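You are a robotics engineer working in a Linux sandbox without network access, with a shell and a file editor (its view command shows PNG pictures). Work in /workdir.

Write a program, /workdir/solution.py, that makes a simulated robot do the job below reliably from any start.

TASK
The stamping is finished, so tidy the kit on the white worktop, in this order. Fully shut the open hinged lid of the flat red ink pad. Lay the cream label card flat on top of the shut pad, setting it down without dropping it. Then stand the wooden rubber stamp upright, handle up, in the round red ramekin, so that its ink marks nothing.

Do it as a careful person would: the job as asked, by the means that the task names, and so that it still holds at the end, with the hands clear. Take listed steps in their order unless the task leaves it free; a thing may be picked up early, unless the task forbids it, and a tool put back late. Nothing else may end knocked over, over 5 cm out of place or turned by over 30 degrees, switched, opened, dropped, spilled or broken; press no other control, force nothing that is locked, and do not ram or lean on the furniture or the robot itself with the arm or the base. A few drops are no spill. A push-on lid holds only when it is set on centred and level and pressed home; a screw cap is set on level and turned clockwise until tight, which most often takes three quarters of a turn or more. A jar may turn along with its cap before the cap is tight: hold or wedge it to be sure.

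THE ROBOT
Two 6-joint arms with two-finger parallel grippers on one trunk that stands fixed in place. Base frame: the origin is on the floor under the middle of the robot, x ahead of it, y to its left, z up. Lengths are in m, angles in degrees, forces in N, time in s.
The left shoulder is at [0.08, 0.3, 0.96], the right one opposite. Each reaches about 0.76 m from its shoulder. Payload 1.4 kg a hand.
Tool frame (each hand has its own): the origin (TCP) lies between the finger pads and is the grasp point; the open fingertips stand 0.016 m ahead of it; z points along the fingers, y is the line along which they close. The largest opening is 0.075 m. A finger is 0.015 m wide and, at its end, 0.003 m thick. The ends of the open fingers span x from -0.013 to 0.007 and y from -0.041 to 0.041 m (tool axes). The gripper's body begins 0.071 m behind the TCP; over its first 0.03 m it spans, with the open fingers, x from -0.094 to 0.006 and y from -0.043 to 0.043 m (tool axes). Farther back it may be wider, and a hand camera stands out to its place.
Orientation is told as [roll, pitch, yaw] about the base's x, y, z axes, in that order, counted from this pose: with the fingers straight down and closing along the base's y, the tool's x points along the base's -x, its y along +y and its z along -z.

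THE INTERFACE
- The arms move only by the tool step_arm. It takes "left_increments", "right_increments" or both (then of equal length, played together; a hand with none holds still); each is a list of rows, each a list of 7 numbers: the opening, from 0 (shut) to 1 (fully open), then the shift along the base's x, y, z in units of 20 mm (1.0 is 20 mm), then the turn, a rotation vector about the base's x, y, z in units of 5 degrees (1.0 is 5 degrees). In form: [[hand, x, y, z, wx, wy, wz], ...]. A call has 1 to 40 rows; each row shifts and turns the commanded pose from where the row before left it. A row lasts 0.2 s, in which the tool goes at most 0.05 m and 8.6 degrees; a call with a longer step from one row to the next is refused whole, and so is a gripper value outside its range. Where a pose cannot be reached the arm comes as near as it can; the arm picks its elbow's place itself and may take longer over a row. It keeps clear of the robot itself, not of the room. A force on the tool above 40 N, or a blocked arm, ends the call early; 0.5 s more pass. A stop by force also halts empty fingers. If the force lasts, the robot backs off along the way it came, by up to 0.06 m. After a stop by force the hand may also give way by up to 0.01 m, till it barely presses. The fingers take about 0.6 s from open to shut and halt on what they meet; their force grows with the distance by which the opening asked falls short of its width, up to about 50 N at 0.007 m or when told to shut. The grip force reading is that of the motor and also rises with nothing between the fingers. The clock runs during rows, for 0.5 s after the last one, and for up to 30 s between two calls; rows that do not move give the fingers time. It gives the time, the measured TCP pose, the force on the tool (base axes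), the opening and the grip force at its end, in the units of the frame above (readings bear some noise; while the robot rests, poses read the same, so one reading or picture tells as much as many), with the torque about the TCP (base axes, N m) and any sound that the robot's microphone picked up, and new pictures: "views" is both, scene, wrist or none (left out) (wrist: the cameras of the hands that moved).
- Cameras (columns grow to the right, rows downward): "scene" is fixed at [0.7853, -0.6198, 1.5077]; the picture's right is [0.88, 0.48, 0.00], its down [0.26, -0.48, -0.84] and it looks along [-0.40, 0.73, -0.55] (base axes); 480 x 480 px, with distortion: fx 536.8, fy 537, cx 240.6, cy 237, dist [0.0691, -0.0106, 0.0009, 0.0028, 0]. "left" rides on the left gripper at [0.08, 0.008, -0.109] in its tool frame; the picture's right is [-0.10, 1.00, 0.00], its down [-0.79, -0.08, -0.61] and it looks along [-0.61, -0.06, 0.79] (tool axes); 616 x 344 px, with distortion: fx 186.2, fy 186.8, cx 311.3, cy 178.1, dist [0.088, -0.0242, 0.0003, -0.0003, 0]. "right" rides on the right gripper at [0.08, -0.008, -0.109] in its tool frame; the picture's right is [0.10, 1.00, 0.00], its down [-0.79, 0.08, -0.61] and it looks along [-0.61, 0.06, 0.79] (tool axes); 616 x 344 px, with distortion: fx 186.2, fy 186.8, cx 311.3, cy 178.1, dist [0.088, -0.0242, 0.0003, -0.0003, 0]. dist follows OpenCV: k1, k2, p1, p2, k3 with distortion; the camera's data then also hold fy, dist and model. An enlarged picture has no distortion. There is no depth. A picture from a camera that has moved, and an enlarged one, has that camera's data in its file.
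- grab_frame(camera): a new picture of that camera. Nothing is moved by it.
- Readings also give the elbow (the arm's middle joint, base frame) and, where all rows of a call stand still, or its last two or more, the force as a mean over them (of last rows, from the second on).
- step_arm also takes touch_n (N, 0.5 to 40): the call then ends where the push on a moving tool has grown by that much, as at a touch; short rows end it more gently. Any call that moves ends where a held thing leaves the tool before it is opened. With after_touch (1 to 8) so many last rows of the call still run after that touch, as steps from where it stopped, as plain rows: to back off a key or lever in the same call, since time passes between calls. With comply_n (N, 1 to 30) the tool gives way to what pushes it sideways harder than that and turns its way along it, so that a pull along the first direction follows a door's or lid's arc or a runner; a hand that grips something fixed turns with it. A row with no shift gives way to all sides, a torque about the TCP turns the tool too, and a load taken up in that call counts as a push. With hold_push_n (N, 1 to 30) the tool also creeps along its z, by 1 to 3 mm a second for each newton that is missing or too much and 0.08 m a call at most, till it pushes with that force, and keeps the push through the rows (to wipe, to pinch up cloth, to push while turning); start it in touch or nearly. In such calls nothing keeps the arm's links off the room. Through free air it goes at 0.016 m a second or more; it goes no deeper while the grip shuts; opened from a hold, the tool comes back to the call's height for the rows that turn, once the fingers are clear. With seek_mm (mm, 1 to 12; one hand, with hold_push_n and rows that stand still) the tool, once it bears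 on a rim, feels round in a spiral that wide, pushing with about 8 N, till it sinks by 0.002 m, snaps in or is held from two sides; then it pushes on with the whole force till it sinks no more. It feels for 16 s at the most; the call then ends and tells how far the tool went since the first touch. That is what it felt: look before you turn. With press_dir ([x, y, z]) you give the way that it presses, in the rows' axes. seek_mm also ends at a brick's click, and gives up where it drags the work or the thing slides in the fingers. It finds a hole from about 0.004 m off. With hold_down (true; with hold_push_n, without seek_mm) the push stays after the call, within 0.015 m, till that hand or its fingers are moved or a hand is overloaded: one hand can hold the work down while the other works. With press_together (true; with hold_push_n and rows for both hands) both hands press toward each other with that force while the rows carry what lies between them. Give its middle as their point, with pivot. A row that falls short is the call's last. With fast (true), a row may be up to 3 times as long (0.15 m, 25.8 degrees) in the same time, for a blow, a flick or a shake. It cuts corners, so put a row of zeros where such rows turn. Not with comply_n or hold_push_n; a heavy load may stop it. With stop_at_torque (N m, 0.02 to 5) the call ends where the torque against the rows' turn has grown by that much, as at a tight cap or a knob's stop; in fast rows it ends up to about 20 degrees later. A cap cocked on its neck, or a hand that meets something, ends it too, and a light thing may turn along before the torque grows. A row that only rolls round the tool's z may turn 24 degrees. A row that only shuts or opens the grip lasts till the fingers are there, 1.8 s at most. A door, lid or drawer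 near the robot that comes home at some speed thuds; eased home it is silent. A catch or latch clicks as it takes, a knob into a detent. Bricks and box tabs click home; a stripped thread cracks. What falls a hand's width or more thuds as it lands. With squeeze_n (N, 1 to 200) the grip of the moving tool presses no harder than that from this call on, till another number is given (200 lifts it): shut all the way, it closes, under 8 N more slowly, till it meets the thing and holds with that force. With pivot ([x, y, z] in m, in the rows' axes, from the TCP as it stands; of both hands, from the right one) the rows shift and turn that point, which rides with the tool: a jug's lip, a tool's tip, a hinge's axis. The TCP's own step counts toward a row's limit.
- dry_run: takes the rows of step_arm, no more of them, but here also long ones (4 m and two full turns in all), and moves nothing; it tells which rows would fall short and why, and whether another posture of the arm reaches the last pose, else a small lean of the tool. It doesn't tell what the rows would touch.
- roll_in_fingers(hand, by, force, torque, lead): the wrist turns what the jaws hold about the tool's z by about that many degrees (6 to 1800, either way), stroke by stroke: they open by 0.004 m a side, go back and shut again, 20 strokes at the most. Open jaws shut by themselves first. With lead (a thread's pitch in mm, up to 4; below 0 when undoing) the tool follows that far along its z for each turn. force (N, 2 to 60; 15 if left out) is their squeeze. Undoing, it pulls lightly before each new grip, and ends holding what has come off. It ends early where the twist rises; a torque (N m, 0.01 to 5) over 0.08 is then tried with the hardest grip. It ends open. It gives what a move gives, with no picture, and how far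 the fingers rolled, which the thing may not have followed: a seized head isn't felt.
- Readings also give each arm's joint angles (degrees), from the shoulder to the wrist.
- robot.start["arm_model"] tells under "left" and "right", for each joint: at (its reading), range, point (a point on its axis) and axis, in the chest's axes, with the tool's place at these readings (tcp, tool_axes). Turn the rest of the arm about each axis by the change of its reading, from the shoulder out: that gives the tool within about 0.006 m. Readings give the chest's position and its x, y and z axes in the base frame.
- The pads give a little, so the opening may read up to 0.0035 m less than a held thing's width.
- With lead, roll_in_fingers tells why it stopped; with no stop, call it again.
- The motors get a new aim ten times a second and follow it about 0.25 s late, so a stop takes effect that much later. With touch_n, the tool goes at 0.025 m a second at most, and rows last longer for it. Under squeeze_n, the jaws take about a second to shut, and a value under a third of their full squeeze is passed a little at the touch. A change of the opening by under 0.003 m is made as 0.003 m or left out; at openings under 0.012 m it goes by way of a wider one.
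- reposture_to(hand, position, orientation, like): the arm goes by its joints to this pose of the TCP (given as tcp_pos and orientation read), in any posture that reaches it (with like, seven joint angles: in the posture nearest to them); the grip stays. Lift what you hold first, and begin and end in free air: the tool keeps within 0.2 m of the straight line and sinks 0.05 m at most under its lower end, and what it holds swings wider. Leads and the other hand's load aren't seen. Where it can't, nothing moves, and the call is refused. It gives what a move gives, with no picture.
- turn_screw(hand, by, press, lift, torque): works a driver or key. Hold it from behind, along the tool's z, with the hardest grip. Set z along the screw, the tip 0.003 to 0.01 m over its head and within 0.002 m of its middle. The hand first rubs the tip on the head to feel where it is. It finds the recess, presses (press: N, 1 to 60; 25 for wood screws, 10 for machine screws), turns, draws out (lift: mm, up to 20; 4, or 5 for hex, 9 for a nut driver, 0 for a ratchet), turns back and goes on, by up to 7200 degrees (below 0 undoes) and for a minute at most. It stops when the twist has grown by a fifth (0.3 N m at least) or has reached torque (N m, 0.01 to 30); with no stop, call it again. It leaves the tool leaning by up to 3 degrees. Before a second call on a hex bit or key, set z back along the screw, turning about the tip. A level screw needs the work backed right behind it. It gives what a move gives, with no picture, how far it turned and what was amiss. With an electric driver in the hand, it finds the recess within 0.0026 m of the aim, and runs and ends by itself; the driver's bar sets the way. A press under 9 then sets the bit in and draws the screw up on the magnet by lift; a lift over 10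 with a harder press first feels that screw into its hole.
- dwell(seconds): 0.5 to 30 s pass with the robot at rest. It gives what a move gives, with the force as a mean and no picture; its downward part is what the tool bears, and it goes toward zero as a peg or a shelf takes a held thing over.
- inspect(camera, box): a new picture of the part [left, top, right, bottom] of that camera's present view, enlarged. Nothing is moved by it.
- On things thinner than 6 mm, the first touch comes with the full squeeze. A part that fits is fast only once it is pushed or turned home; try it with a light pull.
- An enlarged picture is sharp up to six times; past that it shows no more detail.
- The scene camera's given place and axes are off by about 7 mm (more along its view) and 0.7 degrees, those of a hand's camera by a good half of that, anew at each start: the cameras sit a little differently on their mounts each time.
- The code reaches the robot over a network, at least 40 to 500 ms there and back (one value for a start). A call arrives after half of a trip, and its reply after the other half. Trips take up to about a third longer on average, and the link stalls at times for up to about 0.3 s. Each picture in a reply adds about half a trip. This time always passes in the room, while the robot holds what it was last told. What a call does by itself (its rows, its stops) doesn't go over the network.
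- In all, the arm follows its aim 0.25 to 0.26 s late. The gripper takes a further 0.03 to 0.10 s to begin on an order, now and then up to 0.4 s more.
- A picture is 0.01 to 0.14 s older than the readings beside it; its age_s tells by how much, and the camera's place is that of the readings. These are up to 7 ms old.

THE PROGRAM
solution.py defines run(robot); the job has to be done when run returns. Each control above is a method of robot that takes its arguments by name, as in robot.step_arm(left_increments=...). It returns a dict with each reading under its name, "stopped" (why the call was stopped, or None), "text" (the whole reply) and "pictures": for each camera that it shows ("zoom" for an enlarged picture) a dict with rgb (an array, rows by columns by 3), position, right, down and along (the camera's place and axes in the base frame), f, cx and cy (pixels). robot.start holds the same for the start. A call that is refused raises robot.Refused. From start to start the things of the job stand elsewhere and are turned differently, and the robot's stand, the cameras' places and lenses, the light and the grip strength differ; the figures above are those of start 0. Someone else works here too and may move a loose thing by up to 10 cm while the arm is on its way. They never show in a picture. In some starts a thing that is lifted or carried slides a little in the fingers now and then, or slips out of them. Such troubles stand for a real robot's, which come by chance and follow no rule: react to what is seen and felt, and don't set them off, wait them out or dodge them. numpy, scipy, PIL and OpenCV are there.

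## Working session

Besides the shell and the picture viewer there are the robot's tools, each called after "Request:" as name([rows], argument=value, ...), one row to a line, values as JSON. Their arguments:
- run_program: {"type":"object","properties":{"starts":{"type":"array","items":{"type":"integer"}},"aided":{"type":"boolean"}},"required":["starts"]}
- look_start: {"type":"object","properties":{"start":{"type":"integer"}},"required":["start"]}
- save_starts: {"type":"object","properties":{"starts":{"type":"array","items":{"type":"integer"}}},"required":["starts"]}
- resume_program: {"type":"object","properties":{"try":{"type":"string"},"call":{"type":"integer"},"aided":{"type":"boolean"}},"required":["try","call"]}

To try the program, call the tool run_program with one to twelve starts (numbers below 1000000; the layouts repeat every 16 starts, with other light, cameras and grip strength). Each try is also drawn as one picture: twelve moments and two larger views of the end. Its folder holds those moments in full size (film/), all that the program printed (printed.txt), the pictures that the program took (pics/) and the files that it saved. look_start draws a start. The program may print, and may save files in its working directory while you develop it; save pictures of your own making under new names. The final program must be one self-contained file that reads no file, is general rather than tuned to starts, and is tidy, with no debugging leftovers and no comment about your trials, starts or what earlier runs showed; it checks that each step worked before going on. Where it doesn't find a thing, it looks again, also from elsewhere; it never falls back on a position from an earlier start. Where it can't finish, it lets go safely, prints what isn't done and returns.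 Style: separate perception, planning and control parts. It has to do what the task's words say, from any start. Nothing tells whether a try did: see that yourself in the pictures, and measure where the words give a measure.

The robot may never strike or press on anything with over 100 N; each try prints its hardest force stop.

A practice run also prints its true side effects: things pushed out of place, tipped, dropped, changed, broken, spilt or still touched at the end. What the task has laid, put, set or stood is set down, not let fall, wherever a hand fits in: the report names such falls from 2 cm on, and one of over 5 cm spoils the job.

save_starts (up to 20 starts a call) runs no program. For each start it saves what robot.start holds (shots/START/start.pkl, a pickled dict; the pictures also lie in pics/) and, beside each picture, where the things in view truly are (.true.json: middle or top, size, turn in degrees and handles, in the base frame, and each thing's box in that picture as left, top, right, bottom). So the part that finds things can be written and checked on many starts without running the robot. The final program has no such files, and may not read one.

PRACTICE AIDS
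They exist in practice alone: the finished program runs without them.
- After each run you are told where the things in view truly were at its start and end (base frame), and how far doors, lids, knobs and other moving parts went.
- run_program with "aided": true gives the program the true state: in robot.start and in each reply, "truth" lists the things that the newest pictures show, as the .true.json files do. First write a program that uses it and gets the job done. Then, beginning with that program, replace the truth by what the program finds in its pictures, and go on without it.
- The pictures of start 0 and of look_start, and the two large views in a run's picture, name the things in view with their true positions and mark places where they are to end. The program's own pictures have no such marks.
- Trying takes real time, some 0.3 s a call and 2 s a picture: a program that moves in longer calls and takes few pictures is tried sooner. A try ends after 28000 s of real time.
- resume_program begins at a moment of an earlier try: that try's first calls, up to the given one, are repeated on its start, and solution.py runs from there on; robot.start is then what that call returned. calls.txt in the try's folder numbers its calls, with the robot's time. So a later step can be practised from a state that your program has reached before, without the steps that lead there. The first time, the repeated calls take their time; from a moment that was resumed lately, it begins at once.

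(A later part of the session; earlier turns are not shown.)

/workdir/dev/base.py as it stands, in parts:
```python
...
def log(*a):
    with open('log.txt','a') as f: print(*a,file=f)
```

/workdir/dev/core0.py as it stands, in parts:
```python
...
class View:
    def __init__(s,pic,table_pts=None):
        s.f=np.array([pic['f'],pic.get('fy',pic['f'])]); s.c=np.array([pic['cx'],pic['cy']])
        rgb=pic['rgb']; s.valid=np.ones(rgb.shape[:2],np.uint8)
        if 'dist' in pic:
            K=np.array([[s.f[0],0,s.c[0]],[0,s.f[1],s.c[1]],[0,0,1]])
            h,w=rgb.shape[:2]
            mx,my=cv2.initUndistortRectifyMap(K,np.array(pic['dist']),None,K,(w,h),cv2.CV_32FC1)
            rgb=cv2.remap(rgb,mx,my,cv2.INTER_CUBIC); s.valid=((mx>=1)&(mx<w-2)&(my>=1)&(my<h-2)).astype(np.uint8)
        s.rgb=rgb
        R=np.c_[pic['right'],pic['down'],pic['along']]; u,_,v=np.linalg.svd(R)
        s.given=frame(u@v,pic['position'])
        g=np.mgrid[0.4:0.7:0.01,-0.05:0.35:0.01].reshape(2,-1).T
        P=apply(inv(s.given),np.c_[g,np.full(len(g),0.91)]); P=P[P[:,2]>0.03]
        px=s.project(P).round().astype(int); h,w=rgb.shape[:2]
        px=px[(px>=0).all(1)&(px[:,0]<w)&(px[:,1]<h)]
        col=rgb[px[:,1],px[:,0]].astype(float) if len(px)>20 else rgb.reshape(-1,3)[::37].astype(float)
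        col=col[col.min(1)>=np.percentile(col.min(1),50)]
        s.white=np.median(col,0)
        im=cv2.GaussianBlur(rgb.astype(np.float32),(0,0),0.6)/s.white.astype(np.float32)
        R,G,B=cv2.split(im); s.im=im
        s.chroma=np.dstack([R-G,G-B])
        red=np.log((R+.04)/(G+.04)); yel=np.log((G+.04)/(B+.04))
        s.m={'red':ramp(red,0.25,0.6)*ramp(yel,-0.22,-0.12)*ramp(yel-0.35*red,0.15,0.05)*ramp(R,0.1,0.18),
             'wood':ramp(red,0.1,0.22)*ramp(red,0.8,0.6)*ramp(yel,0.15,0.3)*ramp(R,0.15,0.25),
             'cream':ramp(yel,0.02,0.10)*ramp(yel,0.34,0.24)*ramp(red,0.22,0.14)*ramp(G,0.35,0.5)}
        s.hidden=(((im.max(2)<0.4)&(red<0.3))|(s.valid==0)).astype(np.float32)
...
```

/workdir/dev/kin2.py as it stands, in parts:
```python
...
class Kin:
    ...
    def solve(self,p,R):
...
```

View /workdir/pics/a.png

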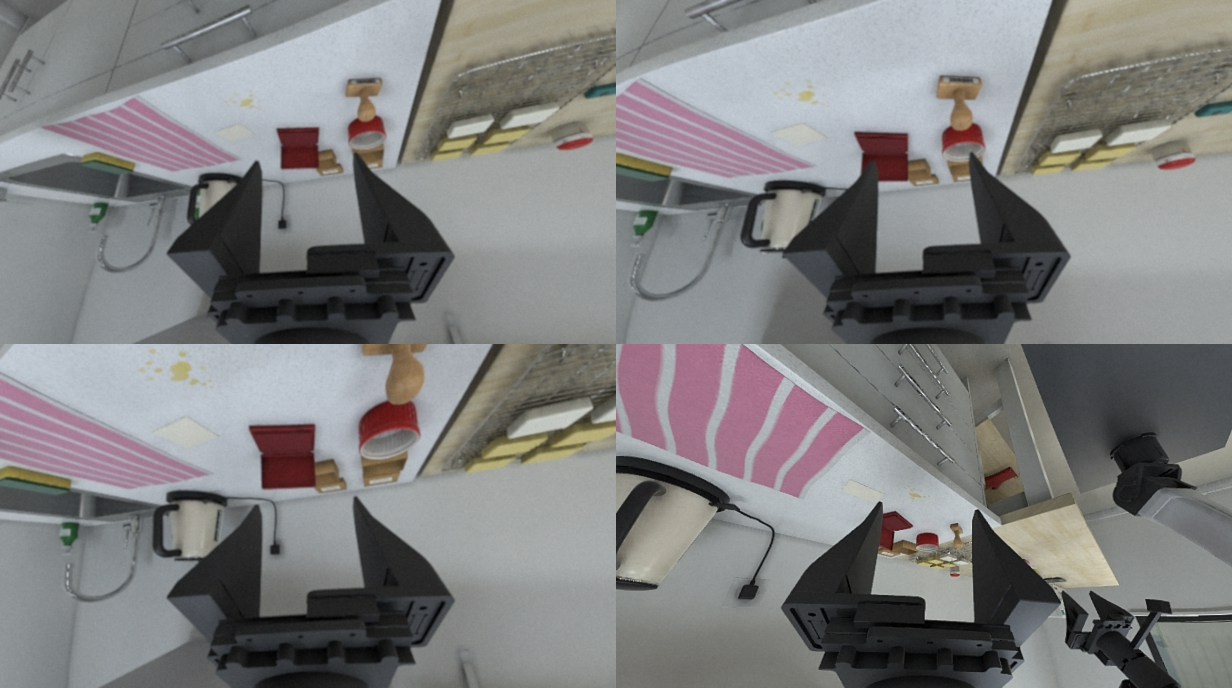

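```bash
mkdir -p /workdir/src; cd /workdir/src
cat > 00_head.py <<'E'
"""Shut the ink pad, lay the label card on it and stand the rubber stamp in the ramekin.

Perception fits the outlines of simple solids to the pictures and fuses the fits in one Kalman
filter, which also learns how far the hands and cameras are from where they are read. Planning
picks arm, posture and way by reach and clearance. Control plays poses on the soft arms and
corrects them by the readings. The job does the three steps and looks at the result of each.

Poses are 4 x 4 matrices. Places are in the worktop frame: the base frame's axes, with z counted
from the worktop. Lengths are in m and angles in degrees; a twist is a small pose change as a
rotation vector in degrees followed by a shift in mm.
"""
from dataclasses import dataclass
from itertools import product

import cv2
import numpy as np
from scipy.linalg import block_diag
from scipy.spatial.transform import Rotation

E
cat > 10_geometry.py <<'E'
# ======================================================================================
# Geometry and kinematics
# ======================================================================================

SIDES = ("left", "right")
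AHEAD, LEFT, UP = np.eye(3)
FINGERS_DOWN = np.diag([-1.0, 1.0, -1.0])
FULL_OPENING = 0.075
TIP = np.array([0.0, 0.0, 0.016])


def rotation(vector):
    return cv2.Rodrigues(np.radians(np.asarray(vector, float)))[0]


def rotation_vector(matrix):
    return Rotation.from_matrix(matrix).as_rotvec(degrees=True)


def frame(axes=np.eye(3), origin=(0.0, 0.0, 0.0)):
    pose = np.eye(4)
    pose[:3, :3], pose[:3, 3] = axes, origin
    return pose


def inverse(pose):
    return frame(pose[:3, :3].T, -pose[:3, :3].T @ pose[:3, 3])


def apply(pose, points):
    return np.asarray(points, float) @ pose[:3, :3].T + pose[:3, 3]


def shifted(pose, shift):
    return frame(pose[:3, :3], pose[:3, 3] + shift)


def twist(values):
    return frame(rotation(values[:3]), values[3:6] / 1000)


def untwist(pose):
    return np.r_[rotation_vector(pose[:3, :3]), pose[:3, 3] * 1000]


def gap_between(a, b):
    """Distance and angle between two poses."""
    change = untwist(inverse(a) @ b)
    return np.linalg.norm(change[3:]) / 1000, np.linalg.norm(change[:3])


def standing(origin, yaw):
    return frame(rotation(UP * yaw), origin)


def bearing(vector):
    return np.degrees(np.arctan2(vector[1], vector[0]))


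def heading(yaw):
    return rotation(UP * yaw)[:, 0]


def yaw_of(pose):
    return bearing(pose[:3, 0])


def tilt_of(pose):
    return np.degrees(np.arccos(np.clip(pose[2, 2], -1, 1)))


def wrapped(angle, period=360):
    return (angle + period / 2) % period - period / 2


def tool_axes(azimuth, lean, roll=0):
    """Fingers leaning from straight down toward an azimuth, then rolled about themselves."""
    return rotation(UP * azimuth) @ rotation(-LEFT * lean) @ rotation(UP * roll) @ FINGERS_DOWN


def box(low, high, bevel=0.0):
    """Corner points of a box whose edges are rounded by the bevel."""
    signs = np.array(list(product((-1, 1), repeat=3)))
    middle, half = np.add(low, high) / 2, np.subtract(high, low) / 2
    if not bevel:
        return middle + signs * half
    ways = [np.array(way) / np.linalg.norm(way) for way in product((0, 1), repeat=3) if any(way)]
    return np.vstack([middle + signs * (half - bevel + bevel * way) for way in ways])


def lathe(*profile, count=36):
    """Points of a body of revolution about z, from (radius, height) pairs."""
    turn = np.linspace(0, 2 * np.pi, count, endpoint=False)
    return np.vstack([np.c_[r * np.cos(turn), r * np.sin(turn), np.full(count, z)]
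                      for r, z in profile])


class Kinematics:
    """One arm in the base frame: a turret, three parallel pitch joints, a swing and a roll."""

    def __init__(self, model, chest):
        used = [0, 1, 3, 4, 5, 6]
        points, axes = np.array(model["point"])[used] + chest, np.array(model["axis"])[used]
        tool = frame(np.array(model["tool_axes"]).T, np.array(model["tcp"]) + chest)
        wrist = points[4] + axes[4] * ((points[5] - points[4]) @ axes[4])
        self.foot = np.r_[points[0][:2], points[1][2]]
        self.offset = np.linalg.norm(points[1] - self.foot)
        self.lengths = np.linalg.norm(np.diff([*points[1:4], wrist], axis=0), axis=1)
        self.wrist_in_tool = apply(inverse(tool), wrist)
        senses = np.sign([axes[0][2], 1, 1, 1, -axes[4] @ tool[:3, 0], -axes[5] @ tool[:3, 2]])
        travel = np.array(model["range"])[used] - np.array(model["at"])[used, None]
        ends = self.joints(tool)[:, None] + senses[:, None] * travel
        self.low, self.high = ends.min(1), ends.max(1)
        self.low[2] = max(self.low[2], 12)

    def joints(self, pose):
        """Joint angles that reach the pose, with a straight elbow where it lies too far."""
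        wrist = apply(pose, self.wrist_in_tool) - self.foot
        turret = np.arctan2(wrist[1], wrist[0])
        axes = rotation(-UP * np.degrees(turret)) @ pose[:3, :3]
        pitch = np.arctan2(axes[0, 2], axes[2, 2]) % (2 * np.pi)
        swing = np.arcsin(np.clip(axes[1, 2], -1, 1))
        roll = np.arctan2(-axes[1, 0], axes[1, 1])
        upper, fore, last = self.lengths
        out = np.hypot(wrist[0], wrist[1]) - self.offset - last * np.sin(pitch)
        rise = wrist[2] - last * np.cos(pitch)
        bend = np.arccos(np.clip((out**2 + rise**2 - upper**2 - fore**2) / (2 * upper * fore), -1, 1))
        shoulder = np.arctan2(out, rise) - np.arctan2(fore * np.sin(bend), upper + fore * np.cos(bend))
        return np.degrees([turret, shoulder, bend, pitch - shoulder - bend, swing, roll])

    def chain(self, joints):
        """The tool's pose, and a point and the direction of each joint's axis."""
        axes = rotation(UP * joints[0])
        points, ways = [self.foot, self.foot + axes[:, 0] * self.offset], [UP]
        for angle, length in zip(joints[1:4], self.lengths):
            axes = axes @ rotation(LEFT * angle)
            points.append(points[-1] + axes[:, 2] * length)
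            ways.append(axes[:, 1])
        ways.append(-axes[:, 0])
        axes = axes @ rotation(-AHEAD * joints[4]) @ rotation(-UP * joints[5])
        tool = frame(axes, points[-1] - axes @ self.wrist_in_tool)
        return tool, np.array(points + points[-1:]), np.array(ways + [-axes[:, 2]])

    def pose(self, joints):
        return self.chain(joints)[0]

    def margin(self, joints):
        """Degrees left to the nearest joint limit."""
        return min((joints - self.low).min(), (self.high - joints).min())


E
cat > 20_shapes.py <<'E'
# ======================================================================================
# Perception: what the things look like
# ======================================================================================

PAD_HALF = np.array([0.055, 0.0375])
PAD_HEIGHT = 0.0195
HINGE = np.array([0.0, 0.0355, 0.009])
LID_LENGTH, LID_THICKNESS = 0.073, 0.0105
CARD_HALF = np.array([0.0425, 0.0275])
RAMEKIN_RADIUS, RAMEKIN_HEIGHT, RAMEKIN_FLOOR = 0.0445, 0.047, 0.005
STAMP_HALF = np.array([0.031, 0.016])
KNOB_HEIGHT, KNOB_RADIUS = 0.0625, 0.0152


def lid_frame(angle):
    return frame(rotation(-AHEAD * angle), HINGE)


@dataclass
class Outline:
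    """Points along a thing's silhouette in one picture."""
    points: np.ndarray
    on_lid: np.ndarray
    pixels: np.ndarray
    normals: np.ndarray

    def where(self, keep):
        return Outline(self.points[keep], self.on_lid[keep], self.pixels[keep], self.normals[keep])

    def joined(self, other):
        return Outline(*(np.concatenate(pair) for pair in zip(vars(self).values(), vars(other).values())))


class Silhouette:
    """The picture of one convex solid."""

    def __init__(self, view, pose, corners, on_lid=False):
        pixels = view.project(apply(pose, corners))
        order = cv2.convexHull(pixels.astype(np.float32), returnPoints=False)[:, 0]
        self.corners, self.pixels, self.on_lid = corners[order], pixels[order], on_lid
        sides = np.roll(self.pixels, -1, axis=0) - self.pixels
        self.lengths = np.linalg.norm(sides, axis=1) + 1e-9
        self.normals = sides[:, ::-1] * [1, -1] / self.lengths[:, None]

    def covers(self, pixels):
        return (pixels @ self.normals.T - (self.pixels * self.normals).sum(1)).max(1) < 0

    def outline(self, view, pose):
        ends = np.cumsum(self.lengths)
        count = int(np.clip(ends[-1] / 3, 10, 70))
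        along = (np.arange(count) + 0.5) * ends[-1] / count
        side = np.searchsorted(ends, along)
        share = ((ends[side] - along) / self.lengths[side])[:, None]
        points = self.corners[side] * share + np.roll(self.corners, -1, axis=0)[side] * (1 - share)
        return Outline(points, np.full(count, self.on_lid), view.project(apply(pose, points)),
                       self.normals[side])


@dataclass
class Shape:
    """A thing of one colour made of convex solids, in a frame at the middle of its foot."""
    colour: str
    solids: list
    period: float = 360
    lid: np.ndarray = None
    hole: np.ndarray = None
    trusted: object = None

    def silhouettes(self, view, pose, angle):
        solids = [(solid, False) for solid in self.solids]
        if self.lid is not None:
            solids.append((apply(lid_frame(angle), self.lid), True))
        return [Silhouette(view, pose, solid, on_lid) for solid, on_lid in solids
                if apply(pose, solid)[:, 2].min() > 0.02]

    def outline(self, view, pose, angle, neighbours=()):
        """Where the thing's colour should end, given its pose in the camera's frame."""
        whole = Outline(np.zeros((0, 3)), np.zeros(0, bool), np.zeros((0, 2)), np.zeros((0, 2)))
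        parts = self.silhouettes(view, pose, angle)
        for part in parts:
            line = part.outline(view, pose)
            for other in [*parts, *neighbours]:
                if other is not part:
                    line = line.where(~other.covers(line.pixels + 1.5 * line.normals))
            whole = whole.joined(line)
        if self.hole is not None and parts:
            hole = Silhouette(view, pose, self.hole)
            rim = hole.outline(view, pose)
            rim.normals = -rim.normals
            whole = whole.where(~hole.covers(whole.pixels - 3 * whole.normals))
            whole = whole.joined(rim.where(parts[0].covers(rim.pixels - 3 * rim.normals)))
        return whole.where(self.trusted(whole.points)) if self.trusted else whole


def finger_end(sense):
    tip = box((-0.005, 0.0375, 0.016), (0.005, 0.040, 0.016))
    root = box((-0.014, 0.0375, -0.012), (0.006, 0.043, -0.012))
    return np.vstack([tip, root]) * [1, sense, 1]


SHAPES = {
    "pad": Shape(
        "red",
        [box((*-PAD_HALF, 0), (*PAD_HALF, 0.0095), 0.002), box((-0.051, -0.0335, 0.005), (0.051, 0.0335, 0.014))],
        lid=box((-PAD_HALF[0], -LID_LENGTH, 0), (PAD_HALF[0], 0.002, LID_THICKNESS), 0.002)),
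    "ramekin": Shape(
        "red",
        [lathe((0.040, 0), (0.042, 0.003), (RAMEKIN_RADIUS, 0.038), (RAMEKIN_RADIUS, 0.0455), (0.043, RAMEKIN_HEIGHT))],
        period=1, hole=lathe((0.0415, RAMEKIN_HEIGHT))),
    "stamp": Shape(
        "wood",
        [box((*-STAMP_HALF, 0.003), (*STAMP_HALF, 0.018), 0.003),
         lathe((0.009, 0.018), (0.0063, 0.037), count=16),
         lathe((0.0063, 0.037), (0.0095, 0.048), count=16),
         lathe((0.0095, 0.048), *((KNOB_RADIUS * np.cos(a), KNOB_HEIGHT + KNOB_RADIUS * np.sin(a))
                                  for a in np.radians([-25, 0, 25, 50, 75])), count=20)],
        period=180),
    "card": Shape("cream", [box((*-CARD_HALF, 0), (*CARD_HALF, 0.001))], period=180),
    "edge": Shape("bright", [box((0, y, 0), (0.03, y + 0.06, 0)) for y in np.arange(-0.12, 0.36, 0.06)],
                  trusted=lambda points: points[:, 0] < 1e-6),
    "fingers": Shape("dark", [finger_end(1), finger_end(-1)], trusted=lambda points: points[:, 2] > -0.008),
}
THINGS = ("pad", "ramekin", "stamp", "card")


E
cat > 22_view.py <<'E'
# ======================================================================================
# Perception: pictures
# ======================================================================================

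NOMINAL_WORKTOP = 0.91
SEARCH_AREA = np.mgrid[0.30:0.76:0.004, -0.24:0.60:0.004, 0:1].reshape(3, -1).T


def ramp(values, zero, one):
    return np.clip((values - zero) / (one - zero), 0, 1)


def sample(image, pixels, outside=0.0):
    flat = pixels.reshape(len(pixels), -1, 2).astype(np.float32)
    if not flat.size:
        return np.zeros(pixels.shape[:-1] + image.shape[2:])
    values = cv2.remap(image, flat, None, cv2.INTER_LINEAR, borderValue=outside)
    return values.reshape(pixels.shape[:-1] + image.shape[2:])


def camera_pose(picture):
    u, _, v = np.linalg.svd(np.c_[picture["right"], picture["down"], picture["along"]])
    return frame(u @ v, picture["position"])


class View:
    """One picture, rid of its distortion, balanced to the white worktop and sorted by colour."""

    def __init__(self, camera, picture):
        self.camera, self.given = camera, camera_pose(picture)
        self.focal = np.array([picture["f"], picture.get("fy", picture["f"])])
        self.centre = np.array([picture["cx"], picture["cy"]])
        self.size = picture["rgb"].shape[1::-1]
        rgb, self.blank = self._undistorted(picture)
        self._sort_colours(cv2.GaussianBlur(rgb, (0, 0), 0.6) / self._white(rgb))

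    def _undistorted(self, picture):
        lens = np.r_[np.c_[np.diag(self.focal), self.centre], [[0, 0, 1]]]
        source = cv2.initUndistortRectifyMap(lens, np.array(picture.get("dist", np.zeros(5))), None, lens,
                                             self.size, cv2.CV_32FC2)[0]
        rgb = cv2.remap(picture["rgb"], source, None, cv2.INTER_CUBIC).astype(np.float32)
        return rgb, (~self.shows(source)).astype(np.float32)

    def _white(self, rgb):
        area = SEARCH_AREA[(abs(SEARCH_AREA[:, :2] - (0.55, 0.15)) < (0.16, 0.22)).all(1)]
        pixels = self.pixels_of(self.given, area + UP * NOMINAL_WORKTOP)
        pixels = pixels[self.shows(pixels)].astype(int)
        colours = rgb[pixels[:, 1], pixels[:, 0]] if len(pixels) > 100 else rgb.reshape(-1, 3)[::37]
        brightness = colours.min(1)
        return np.maximum(np.median(colours[brightness >= np.median(brightness)], axis=0), 1)

    def _sort_colours(self, image):
        r, g, b = cv2.split(image)
        red, yellow = np.log((r + 0.04) / (g + 0.04)), np.log((g + 0.04) / (b + 0.04))
        self.chroma, self.light = np.dstack([r - g, g - b]), image.min(2)
        self.colours = {
            "red": (ramp(red, 0.25, 0.6) * ramp(yellow, -0.22, -0.12)
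                    * ramp(yellow - 0.35 * red, 0.15, 0.05) * ramp(r, 0.1, 0.18)),
            "wood": ramp(red, 0.1, 0.22) * ramp(red, 0.8, 0.6) * ramp(yellow, 0.15, 0.3) * ramp(r, 0.15, 0.25),
            "cream": ramp(yellow, 0.02, 0.10) * ramp(yellow, 0.34, 0.24) * ramp(red, 0.22, 0.14) * ramp(g, 0.35, 0.5),
            "pink": ramp(red, 0.2, 0.3) * ramp(yellow, -0.12, -0.2) * ramp(g, 0.2, 0.3),
            "dark": ramp(image.max(2), 0.5, 0.3) * ramp(red, 0.4, 0.25),
            "bright": 4 * np.log(self.light + 0.04),
        }

    def project(self, points):
        return points[..., :2] / np.maximum(points[..., 2:], 1e-3) * self.focal + self.centre

    def pixels_of(self, camera, points):
        return self.project(apply(inverse(camera), points))

    def shows(self, pixels):
        return ((pixels >= 1) & (pixels <= np.subtract(self.size, 2))).all(-1)

    def pixels_per_mm(self, points):
        return self.focal[0] / max(np.median(points[:, 2]), 0.03) / 1000

    def hides(self, colour, line):
        """Which outline points lie beyond the picture or behind something else."""
        inner, outer = line.pixels - 2.5 * line.normals, line.pixels + 2.5 * line.normals
        covers = [sample(self.blank, inner, 1), sample(self.blank, outer, 1)]
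        if colour != "dark":
            covers += [sample(self.colours[other], inner) for other in ("red", "wood", "cream", "pink", "dark")
                       if other != colour]
        if colour not in ("dark", "bright"):
            covers.append(sample(self.colours["dark"], outer))
        return np.max(covers, axis=0) > 0.6

    def edges(self, colour, line, reach):
        """How far out along its normal each outline point finds the colour's end, and whether it does."""
        def across(image, steps, outside=0.0):
            return sample(image, line.pixels[:, None] + steps[..., None] * line.normals[:, None], outside)

        def windows(values):
            return np.lib.stride_tricks.sliding_window_view(values, 7, axis=1)

        steps = np.arange(-reach - 3, reach + 4)
        fall = windows(across(self.colours[colour], steps)) @ np.array([1, 1, 1, 0, -1, -1, -1]) / 3
        fall *= windows(across(self.blank, steps, 1)).max(2) < 0.5
        if colour not in ("dark", "bright"):
            fall *= windows(across(self.colours["dark"], steps)).max(2) < 0.6
        best = (np.minimum(fall, 1 + fall / 20) * (1 - 0.4 * (steps[3:-3] / reach) ** 2)).argmax(1)
        shift = steps[3:-3][best].astype(float)
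        signal = self.light[..., None] if colour in ("dark", "bright") else self.chroma
        fine = np.arange(-3, 3.1, 0.5)
        for _ in range(2):
            profile = across(signal, shift[:, None] + fine)
            profile = profile - profile[:, -2:].mean(1, keepdims=True)
            contrast = profile[:, :2].mean(1, keepdims=True)
            share = np.clip((profile * contrast).sum(2) / ((contrast**2).sum(2) + 1e-9), 0, 1)
            shift += np.clip((share[:, 1:] + share[:, :-1]).sum(1) / 4 - 3, -1.5, 1.5)
        return shift, fall[np.arange(len(best)), best] > 0.35


# ======================================================================================
# Perception: fitting a shape to a picture
# ======================================================================================

@dataclass
class Fit:
    """A shape laid on a picture, with what the picture says of a further change to it.

    The change is a twist, a turn of the lid and a swelling of the outline in mm; `rows` times
    the change should equal `wanted`, up to unit noise.
    """
    pose: np.ndarray
    angle: float
    rows: np.ndarray
    wanted: np.ndarray
    swelling: float
    agreement: float
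    coverage: float


def outline_slopes(view, pose, line, scale):
    """Pixels that each outline point moves outward per unit of change (see Fit)."""
    points = apply(pose, line.points)
    sideways = line.normals * view.focal / points[:, 2:]
    pull = np.c_[sideways, -(sideways * points[:, :2]).sum(1) / points[:, 2]] @ pose[:3, :3]
    lid = -np.cross(line.points - HINGE, pull)[:, 0] * line.on_lid
    return np.c_[np.radians(np.cross(line.points, pull)), pull / 1000, np.radians(lid), np.full(len(lid), scale)]


def fit_shape(view, shape, pose, angle, spread, neighbours=()):
    """Pull a shape onto its edges from a pose in the camera's frame, known with the covariance `spread`."""
    line = shape.outline(view, pose, angle, neighbours)
    if view.shows(line.pixels).sum() < 8:
        return None
    scale = view.pixels_per_mm(apply(pose, line.points[view.shows(line.pixels)]))
    noise = np.hypot(0.4, 0.35 * scale)
    stiffness = np.linalg.inv(block_diag(spread, (noise / scale) ** 2))
    change = np.zeros(8)
    for reach_mm in (10, 10, 6, 4, 2.5, 2):
        reach = int(max(3, reach_mm * scale))
        now, lid = pose @ twist(change), angle + change[6]
        line = shape.outline(view, now, lid, neighbours)
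        shift, found = view.edges(shape.colour, line, reach)
        if found.sum() < 8:
            return None
        slopes = outline_slopes(view, now, line, scale)
        wanted, step = shift - scale * change[7], np.zeros(8)
        for softness in (reach / 2, reach / 4, reach / 8):
            left_over = (wanted - slopes @ step) / max(softness, 1.5 * noise)
            weights = found / (1 + left_over**2) / noise**2 * min(1, 30 / found.sum())
            step = np.linalg.solve(slopes.T * weights @ slopes + stiffness,
                                   slopes.T * weights @ wanted - stiffness @ change)
        change += step
    agreeing = found & (abs(wanted - slopes @ step) < 2.5 * noise)
    expected = agreeing | ~view.hides(shape.colour, line)
    reduced = np.linalg.qr(np.c_[slopes, shift] * np.sqrt(weights * agreeing)[:, None], mode="r")[:8]
    return Fit(now, lid, reduced[:, :8], reduced[:, 8], noise / scale,
               agreeing.sum() / max(expected.sum(), 1), agreeing.mean())


def likely_places(view, camera, shape, postures, area):
    """The best few guesses (pose, lid angle) for a shape in any posture and yaw over the area."""
    colour = view.colours[shape.colour]
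    area = area[view.shows(view.pixels_of(camera, area))]
    if not len(area):
        return []
    distance = cv2.distanceTransform((colour < 0.5).astype(np.uint8), cv2.DIST_L2, 3)
    points = apply(inverse(camera), area + UP * 0.01)
    area = area[sample(distance, view.project(points), 1e3) * points[:, 2] / view.focal[0] < 0.02]
    cells, cell_of = np.unique(np.floor(area[:, :2] / 0.08), axis=0, return_inverse=True)
    guesses = []
    for cell in range(len(cells)):
        places = area[cell_of.ravel() == cell]
        middle = places.mean(0)
        offsets = (places - middle) @ camera[:3, :3]
        depth = max(2.0, 4 * view.pixels_per_mm(apply(inverse(camera), places)))
        best = (0.2, None, None)
        for (posture, angle), yaw in product(postures, np.arange(0, shape.period, 12)):
            pose = inverse(camera) @ standing(middle, yaw) @ posture
            line = shape.outline(view, pose, angle)
            line = line.where(slice(None, None, len(line.points) // 40 + 1))
            if len(line.points) < 8:
                continue
            pixels = view.project(apply(pose, line.points) + offsets[:, None])
            scores = sum(sample(colour, pixels - k * line.normals) - sample(colour, pixels + k * line.normals)
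                         for k in (depth / 2, depth)).mean(1) / 2
            if scores.max() > best[0]:
                best = (scores.max(), standing(places[scores.argmax()], yaw) @ posture, angle)
        if best[1] is not None:
            guesses.append(best)
    return [guess[1:] for guess in sorted(guesses, key=lambda guess: -guess[0])[:4]]


def likely_edge(view, camera):
    """Where the worktop ends toward the robot: the first steady fall of brightness from within."""
    xs = np.arange(0.48, 0.24, -0.002)
    points = np.stack(np.meshgrid(xs, np.arange(-0.05, 0.35, 0.01), [0.0], indexing="ij"), -1)[:, :, 0]
    pixels = view.pixels_of(camera, points)
    light = np.where(view.shows(pixels), sample(view.colours["bright"], pixels), np.nan)
    fall = light[:-8] - light[8:]
    share = (fall > 0.5).sum(1) / np.maximum(np.isfinite(fall).sum(1), 12)
    steady = np.flatnonzero(share > 0.6)
    if not len(steady):
        return []
    first = steady[steady < steady[0] + 8]
    return [(standing((xs[4:-4][first].mean(), 0, 0), 0), 0.0)]


E
cat > 24_belief.py <<'E'
# ======================================================================================
# Perception: one filter for the things, the cameras and the hands
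# ======================================================================================

ON_A_TOP = np.array([0.15, 0.15, 20, 30, 30, 0.3, 0.01])
FIT_FLOOR = np.array([0.3, 0.3, 0.3, 0.3, 0.3, 0.3, 0.7])
FIT_SLACK = np.array([1, 1, 4, 4, 4, 1, 3])
HAND_DRIFT = np.array([0.4, 0.4, 0.4, 1.5, 1.5, 1.5])
SURPRISE = 30


@dataclass
class Thing:
    """A thing's rough pose, on the worktop or in the hand that holds it; the filter holds the rest."""
    pose: np.ndarray
    angle: float = 0.0
    holder: str = None


def read_pose(reply, side):
    axes = Rotation.from_euler("xyz", reply[side + "_orientation"], degrees=True).as_matrix()
    return frame(axes @ FINGERS_DOWN, reply[side + "_tcp_pos"])


class Belief:
    """An iterated Kalman filter over the errors of the cameras, the hands and the things' poses."""

    def __init__(self, start):
        chest = np.array(start["chest position"])
        self.arms = {side: Kinematics(start["arm_model"][side], chest) for side in SIDES}
        self.readings = {side: read_pose(start, side) for side in SIDES}
        self.mounts = {side: inverse(self.readings[side]) @ camera_pose(start["pictures"][side]) for side in SIDES}
        self.things, self.slots, self.cloth = {}, {}, np.zeros((0, 3))
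        self.state, self.covariance = np.zeros(0), np.zeros((0, 0))
        self._renew("worktop", [8])
        self._renew("scene", [0.5, 0.5, 0.5, 5, 5, 8])
        for side in SIDES:
            self._renew(side + " joints", [0.5, 0.5, 0.5, 0.5, 0.5, 0.7, 0.7])
            self._renew(side + " tool", [3, 3, 3, 4, 4, 4])
            self._renew(side + " drift", HAND_DRIFT)
            self._renew(side + " mount", [0.3, 0.3, 0.3, 2.5, 2.5, 3])

    def _renew(self, name, deviations):
        """Start a block of the state afresh, unrelated to the others."""
        if name not in self.slots:
            self.slots[name] = np.arange(len(deviations)) + len(self.state)
            self.state = np.r_[self.state, np.zeros(len(deviations))]
            self.covariance = block_diag(self.covariance, np.eye(len(deviations)))
        slot = self.slots[name]
        self.state[slot] = self.covariance[slot] = self.covariance[:, slot] = 0
        self.covariance[slot, slot] = np.square(deviations)

    def _block(self, name, state):
        return (self.state if state is None else state)[self.slots[name]]

    # ---- where things are

    def _lowered(self, pose, state=None):
        return shifted(pose, -UP * (NOMINAL_WORKTOP + self._block("worktop", state)[0] / 1000))

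    def hand(self, side, reading=None, state=None):
        """Where the tool truly is when it is read at a pose (now, if none is given)."""
        arm, errors = self.arms[side], self._block(side + " joints", state)
        reading = self.readings[side] if reading is None else reading
        joints = arm.joints(reading)
        stretch = np.linalg.norm(reading[:2, 3] - arm.foot[:2]) / 0.5
        bent = joints + np.r_[errors[:5], 0] + np.r_[0, errors[5:], 0, 0, 0] * stretch
        pose = arm.pose(bent) @ inverse(arm.pose(joints)) @ reading
        slack = self._block(side + " tool", state) + self._block(side + " drift", state)
        return self._lowered(pose @ twist(slack), state)

    def reading_for(self, side, pose):
        """The reading at which the tool truly is at a pose."""
        reading = shifted(pose, UP * NOMINAL_WORKTOP)
        for _ in range(2):
            reading = reading @ inverse(self.hand(side, reading)) @ pose
        return reading

    def camera(self, name, given, state=None):
        if name == "scene":
            return self._lowered(given @ twist(self._block("scene", state)), state)
        hand = self.hand(name, given @ inverse(self.mounts[name]), state)
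        return hand @ self.mounts[name] @ twist(self._block(name + " mount", state))

    def pose(self, name, state=None):
        thing = self.things[name]
        pose = thing.pose @ twist(self._block(name, state))
        return self.hand(thing.holder, state=state) @ pose if thing.holder else pose

    def place(self, name):
        return self.pose(name)[:3, 3]

    def angle(self, name, state=None):
        return self.things[name].angle + self._block(name, state)[6]

    def grip(self, name):
        """A held thing's pose in the tool's frame."""
        return self.things[name].pose @ twist(self._block(name, None))

    # ---- what happens between pictures

    def moved_to(self, side, reading):
        """Take a new reading; what was learnt of the hand's drift fades with the way gone."""
        distance, turn = gap_between(self.readings[side], reading)
        kept, slot = np.exp(-distance / 0.3 - turn / 60), self.slots[side + " drift"]
        self.state[slot] *= kept
        self.covariance[slot] *= kept
        self.covariance[:, slot] *= kept
        self.covariance[slot, slot] += (1 - kept**2) * HAND_DRIFT**2
        self.readings[side] = reading

    def expect(self, name, pose, angle=0.0, deviations=ON_A_TOP, holder=None):
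        """Forget what was known of a thing and expect it near a pose."""
        self.things[name] = Thing(inverse(self.hand(holder)) @ pose if holder else pose, angle, holder)
        self._renew(name, deviations)
        if name == "pad":
            self.covariance[self.slots[name][6], self.slots[name][6]] = 10**2

    def loosen(self, name, deviations):
        slot = self.slots[name]
        self.covariance[slot, slot] += np.square(deviations)

    # ---- what pictures tell

    def _change(self, view, name, pose, angle, state):
        """The twist and lid turn from a pose in the camera's frame to the one that the state implies."""
        seen = inverse(self.camera(view.camera, view.given, state)) @ self.pose(name, state)
        return np.r_[untwist(inverse(pose) @ seen), self.angle(name, state) - angle]

    def _slopes(self, view, name, pose, angle, state):
        owners = {view.camera, self.things[name].holder, name, "worktop"}
        change, slopes = self._change(view, name, pose, angle, state), np.zeros((7, len(state)))
        for block, slot in self.slots.items():
            if block in owners or block.split()[0] in owners:
                for index in slot:
                    nudged = state + 0.01 * (np.arange(len(state)) == index)
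                    slopes[:, index] = (self._change(view, name, pose, angle, nudged) - change) / 0.01
        return change, slopes

    def forecast(self, view, name):
        """A thing's pose in the camera's frame, its lid angle and their covariance."""
        pose, angle = inverse(self.camera(view.camera, view.given)) @ self.pose(name), self.angle(name)
        slopes = self._slopes(view, name, pose, angle, self.state)[1]
        return pose, angle, slopes @ self.covariance @ slopes.T + np.diag(FIT_SLACK**2)

    def _evidence(self, view, name, fit, state):
        change, slopes = self._slopes(view, name, fit.pose, fit.angle, state)
        rows = fit.rows[:, :7]
        noise = np.eye(8) + fit.rows * np.r_[FIT_FLOOR, fit.swelling] ** 2 @ fit.rows.T
        return fit.wanted - rows @ (change + slopes @ (self.state - state)), rows @ slopes, noise

    def _stacked(self, evidence):
        errors, slopes, noises = zip(*evidence)
        slopes = np.vstack(slopes)
        return np.concatenate(errors), slopes, slopes @ self.covariance @ slopes.T + block_diag(*noises)

    def _surprise(self, evidence):
        if not evidence:
            return 0.0
        errors, _, spread = self._stacked(evidence)
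        return errors @ np.linalg.solve(spread, errors)

    def misfits(self, view, fits):
        """The things whose fits contradict what is known, given the other fits in the picture."""
        evidence = {name: self._evidence(view, name, fit, self.state) for name, fit in fits.items()}
        odd = []
        while evidence:
            rest = {name: self._surprise([e for other, e in evidence.items() if other != name]) for name in evidence}
            worst = min(rest, key=rest.get)
            if self._surprise(list(evidence.values())) - rest[worst] < SURPRISE:
                break
            odd.append(worst)
            del evidence[worst]
        return odd

    def learn(self, view, fits):
        if not fits:
            return
        state = self.state
        for _ in range(2):
            errors, slopes, spread = self._stacked([self._evidence(view, *item, state) for item in fits.items()])
            gain = np.linalg.solve(spread, slopes @ self.covariance).T
            state = self.state + gain @ errors
        self.state = state
        self.covariance = self.covariance - gain @ spread @ gain.T


E
```

```text
(no output)
```

```bash
cd /workdir; wc -l src/*.py; tail -12 src/24_belief.py
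```

```text
   19 src/00_head.py
  151 src/10_geometry.py
  125 src/20_shapes.py
  222 src/22_view.py
  187 src/24_belief.py
  704 total
    def learn(self, view, fits):
        if not fits:
            return
        state = self.state
        for _ in range(2):
            errors, slopes, spread = self._stacked([self._evidence(view, *item, state) for item in fits.items()])
            gain = np.linalg.solve(spread, slopes @ self.covariance).T
            state = self.state + gain @ errors
        self.state = state
        self.covariance = self.covariance - gain @ spread @ gain.T
```

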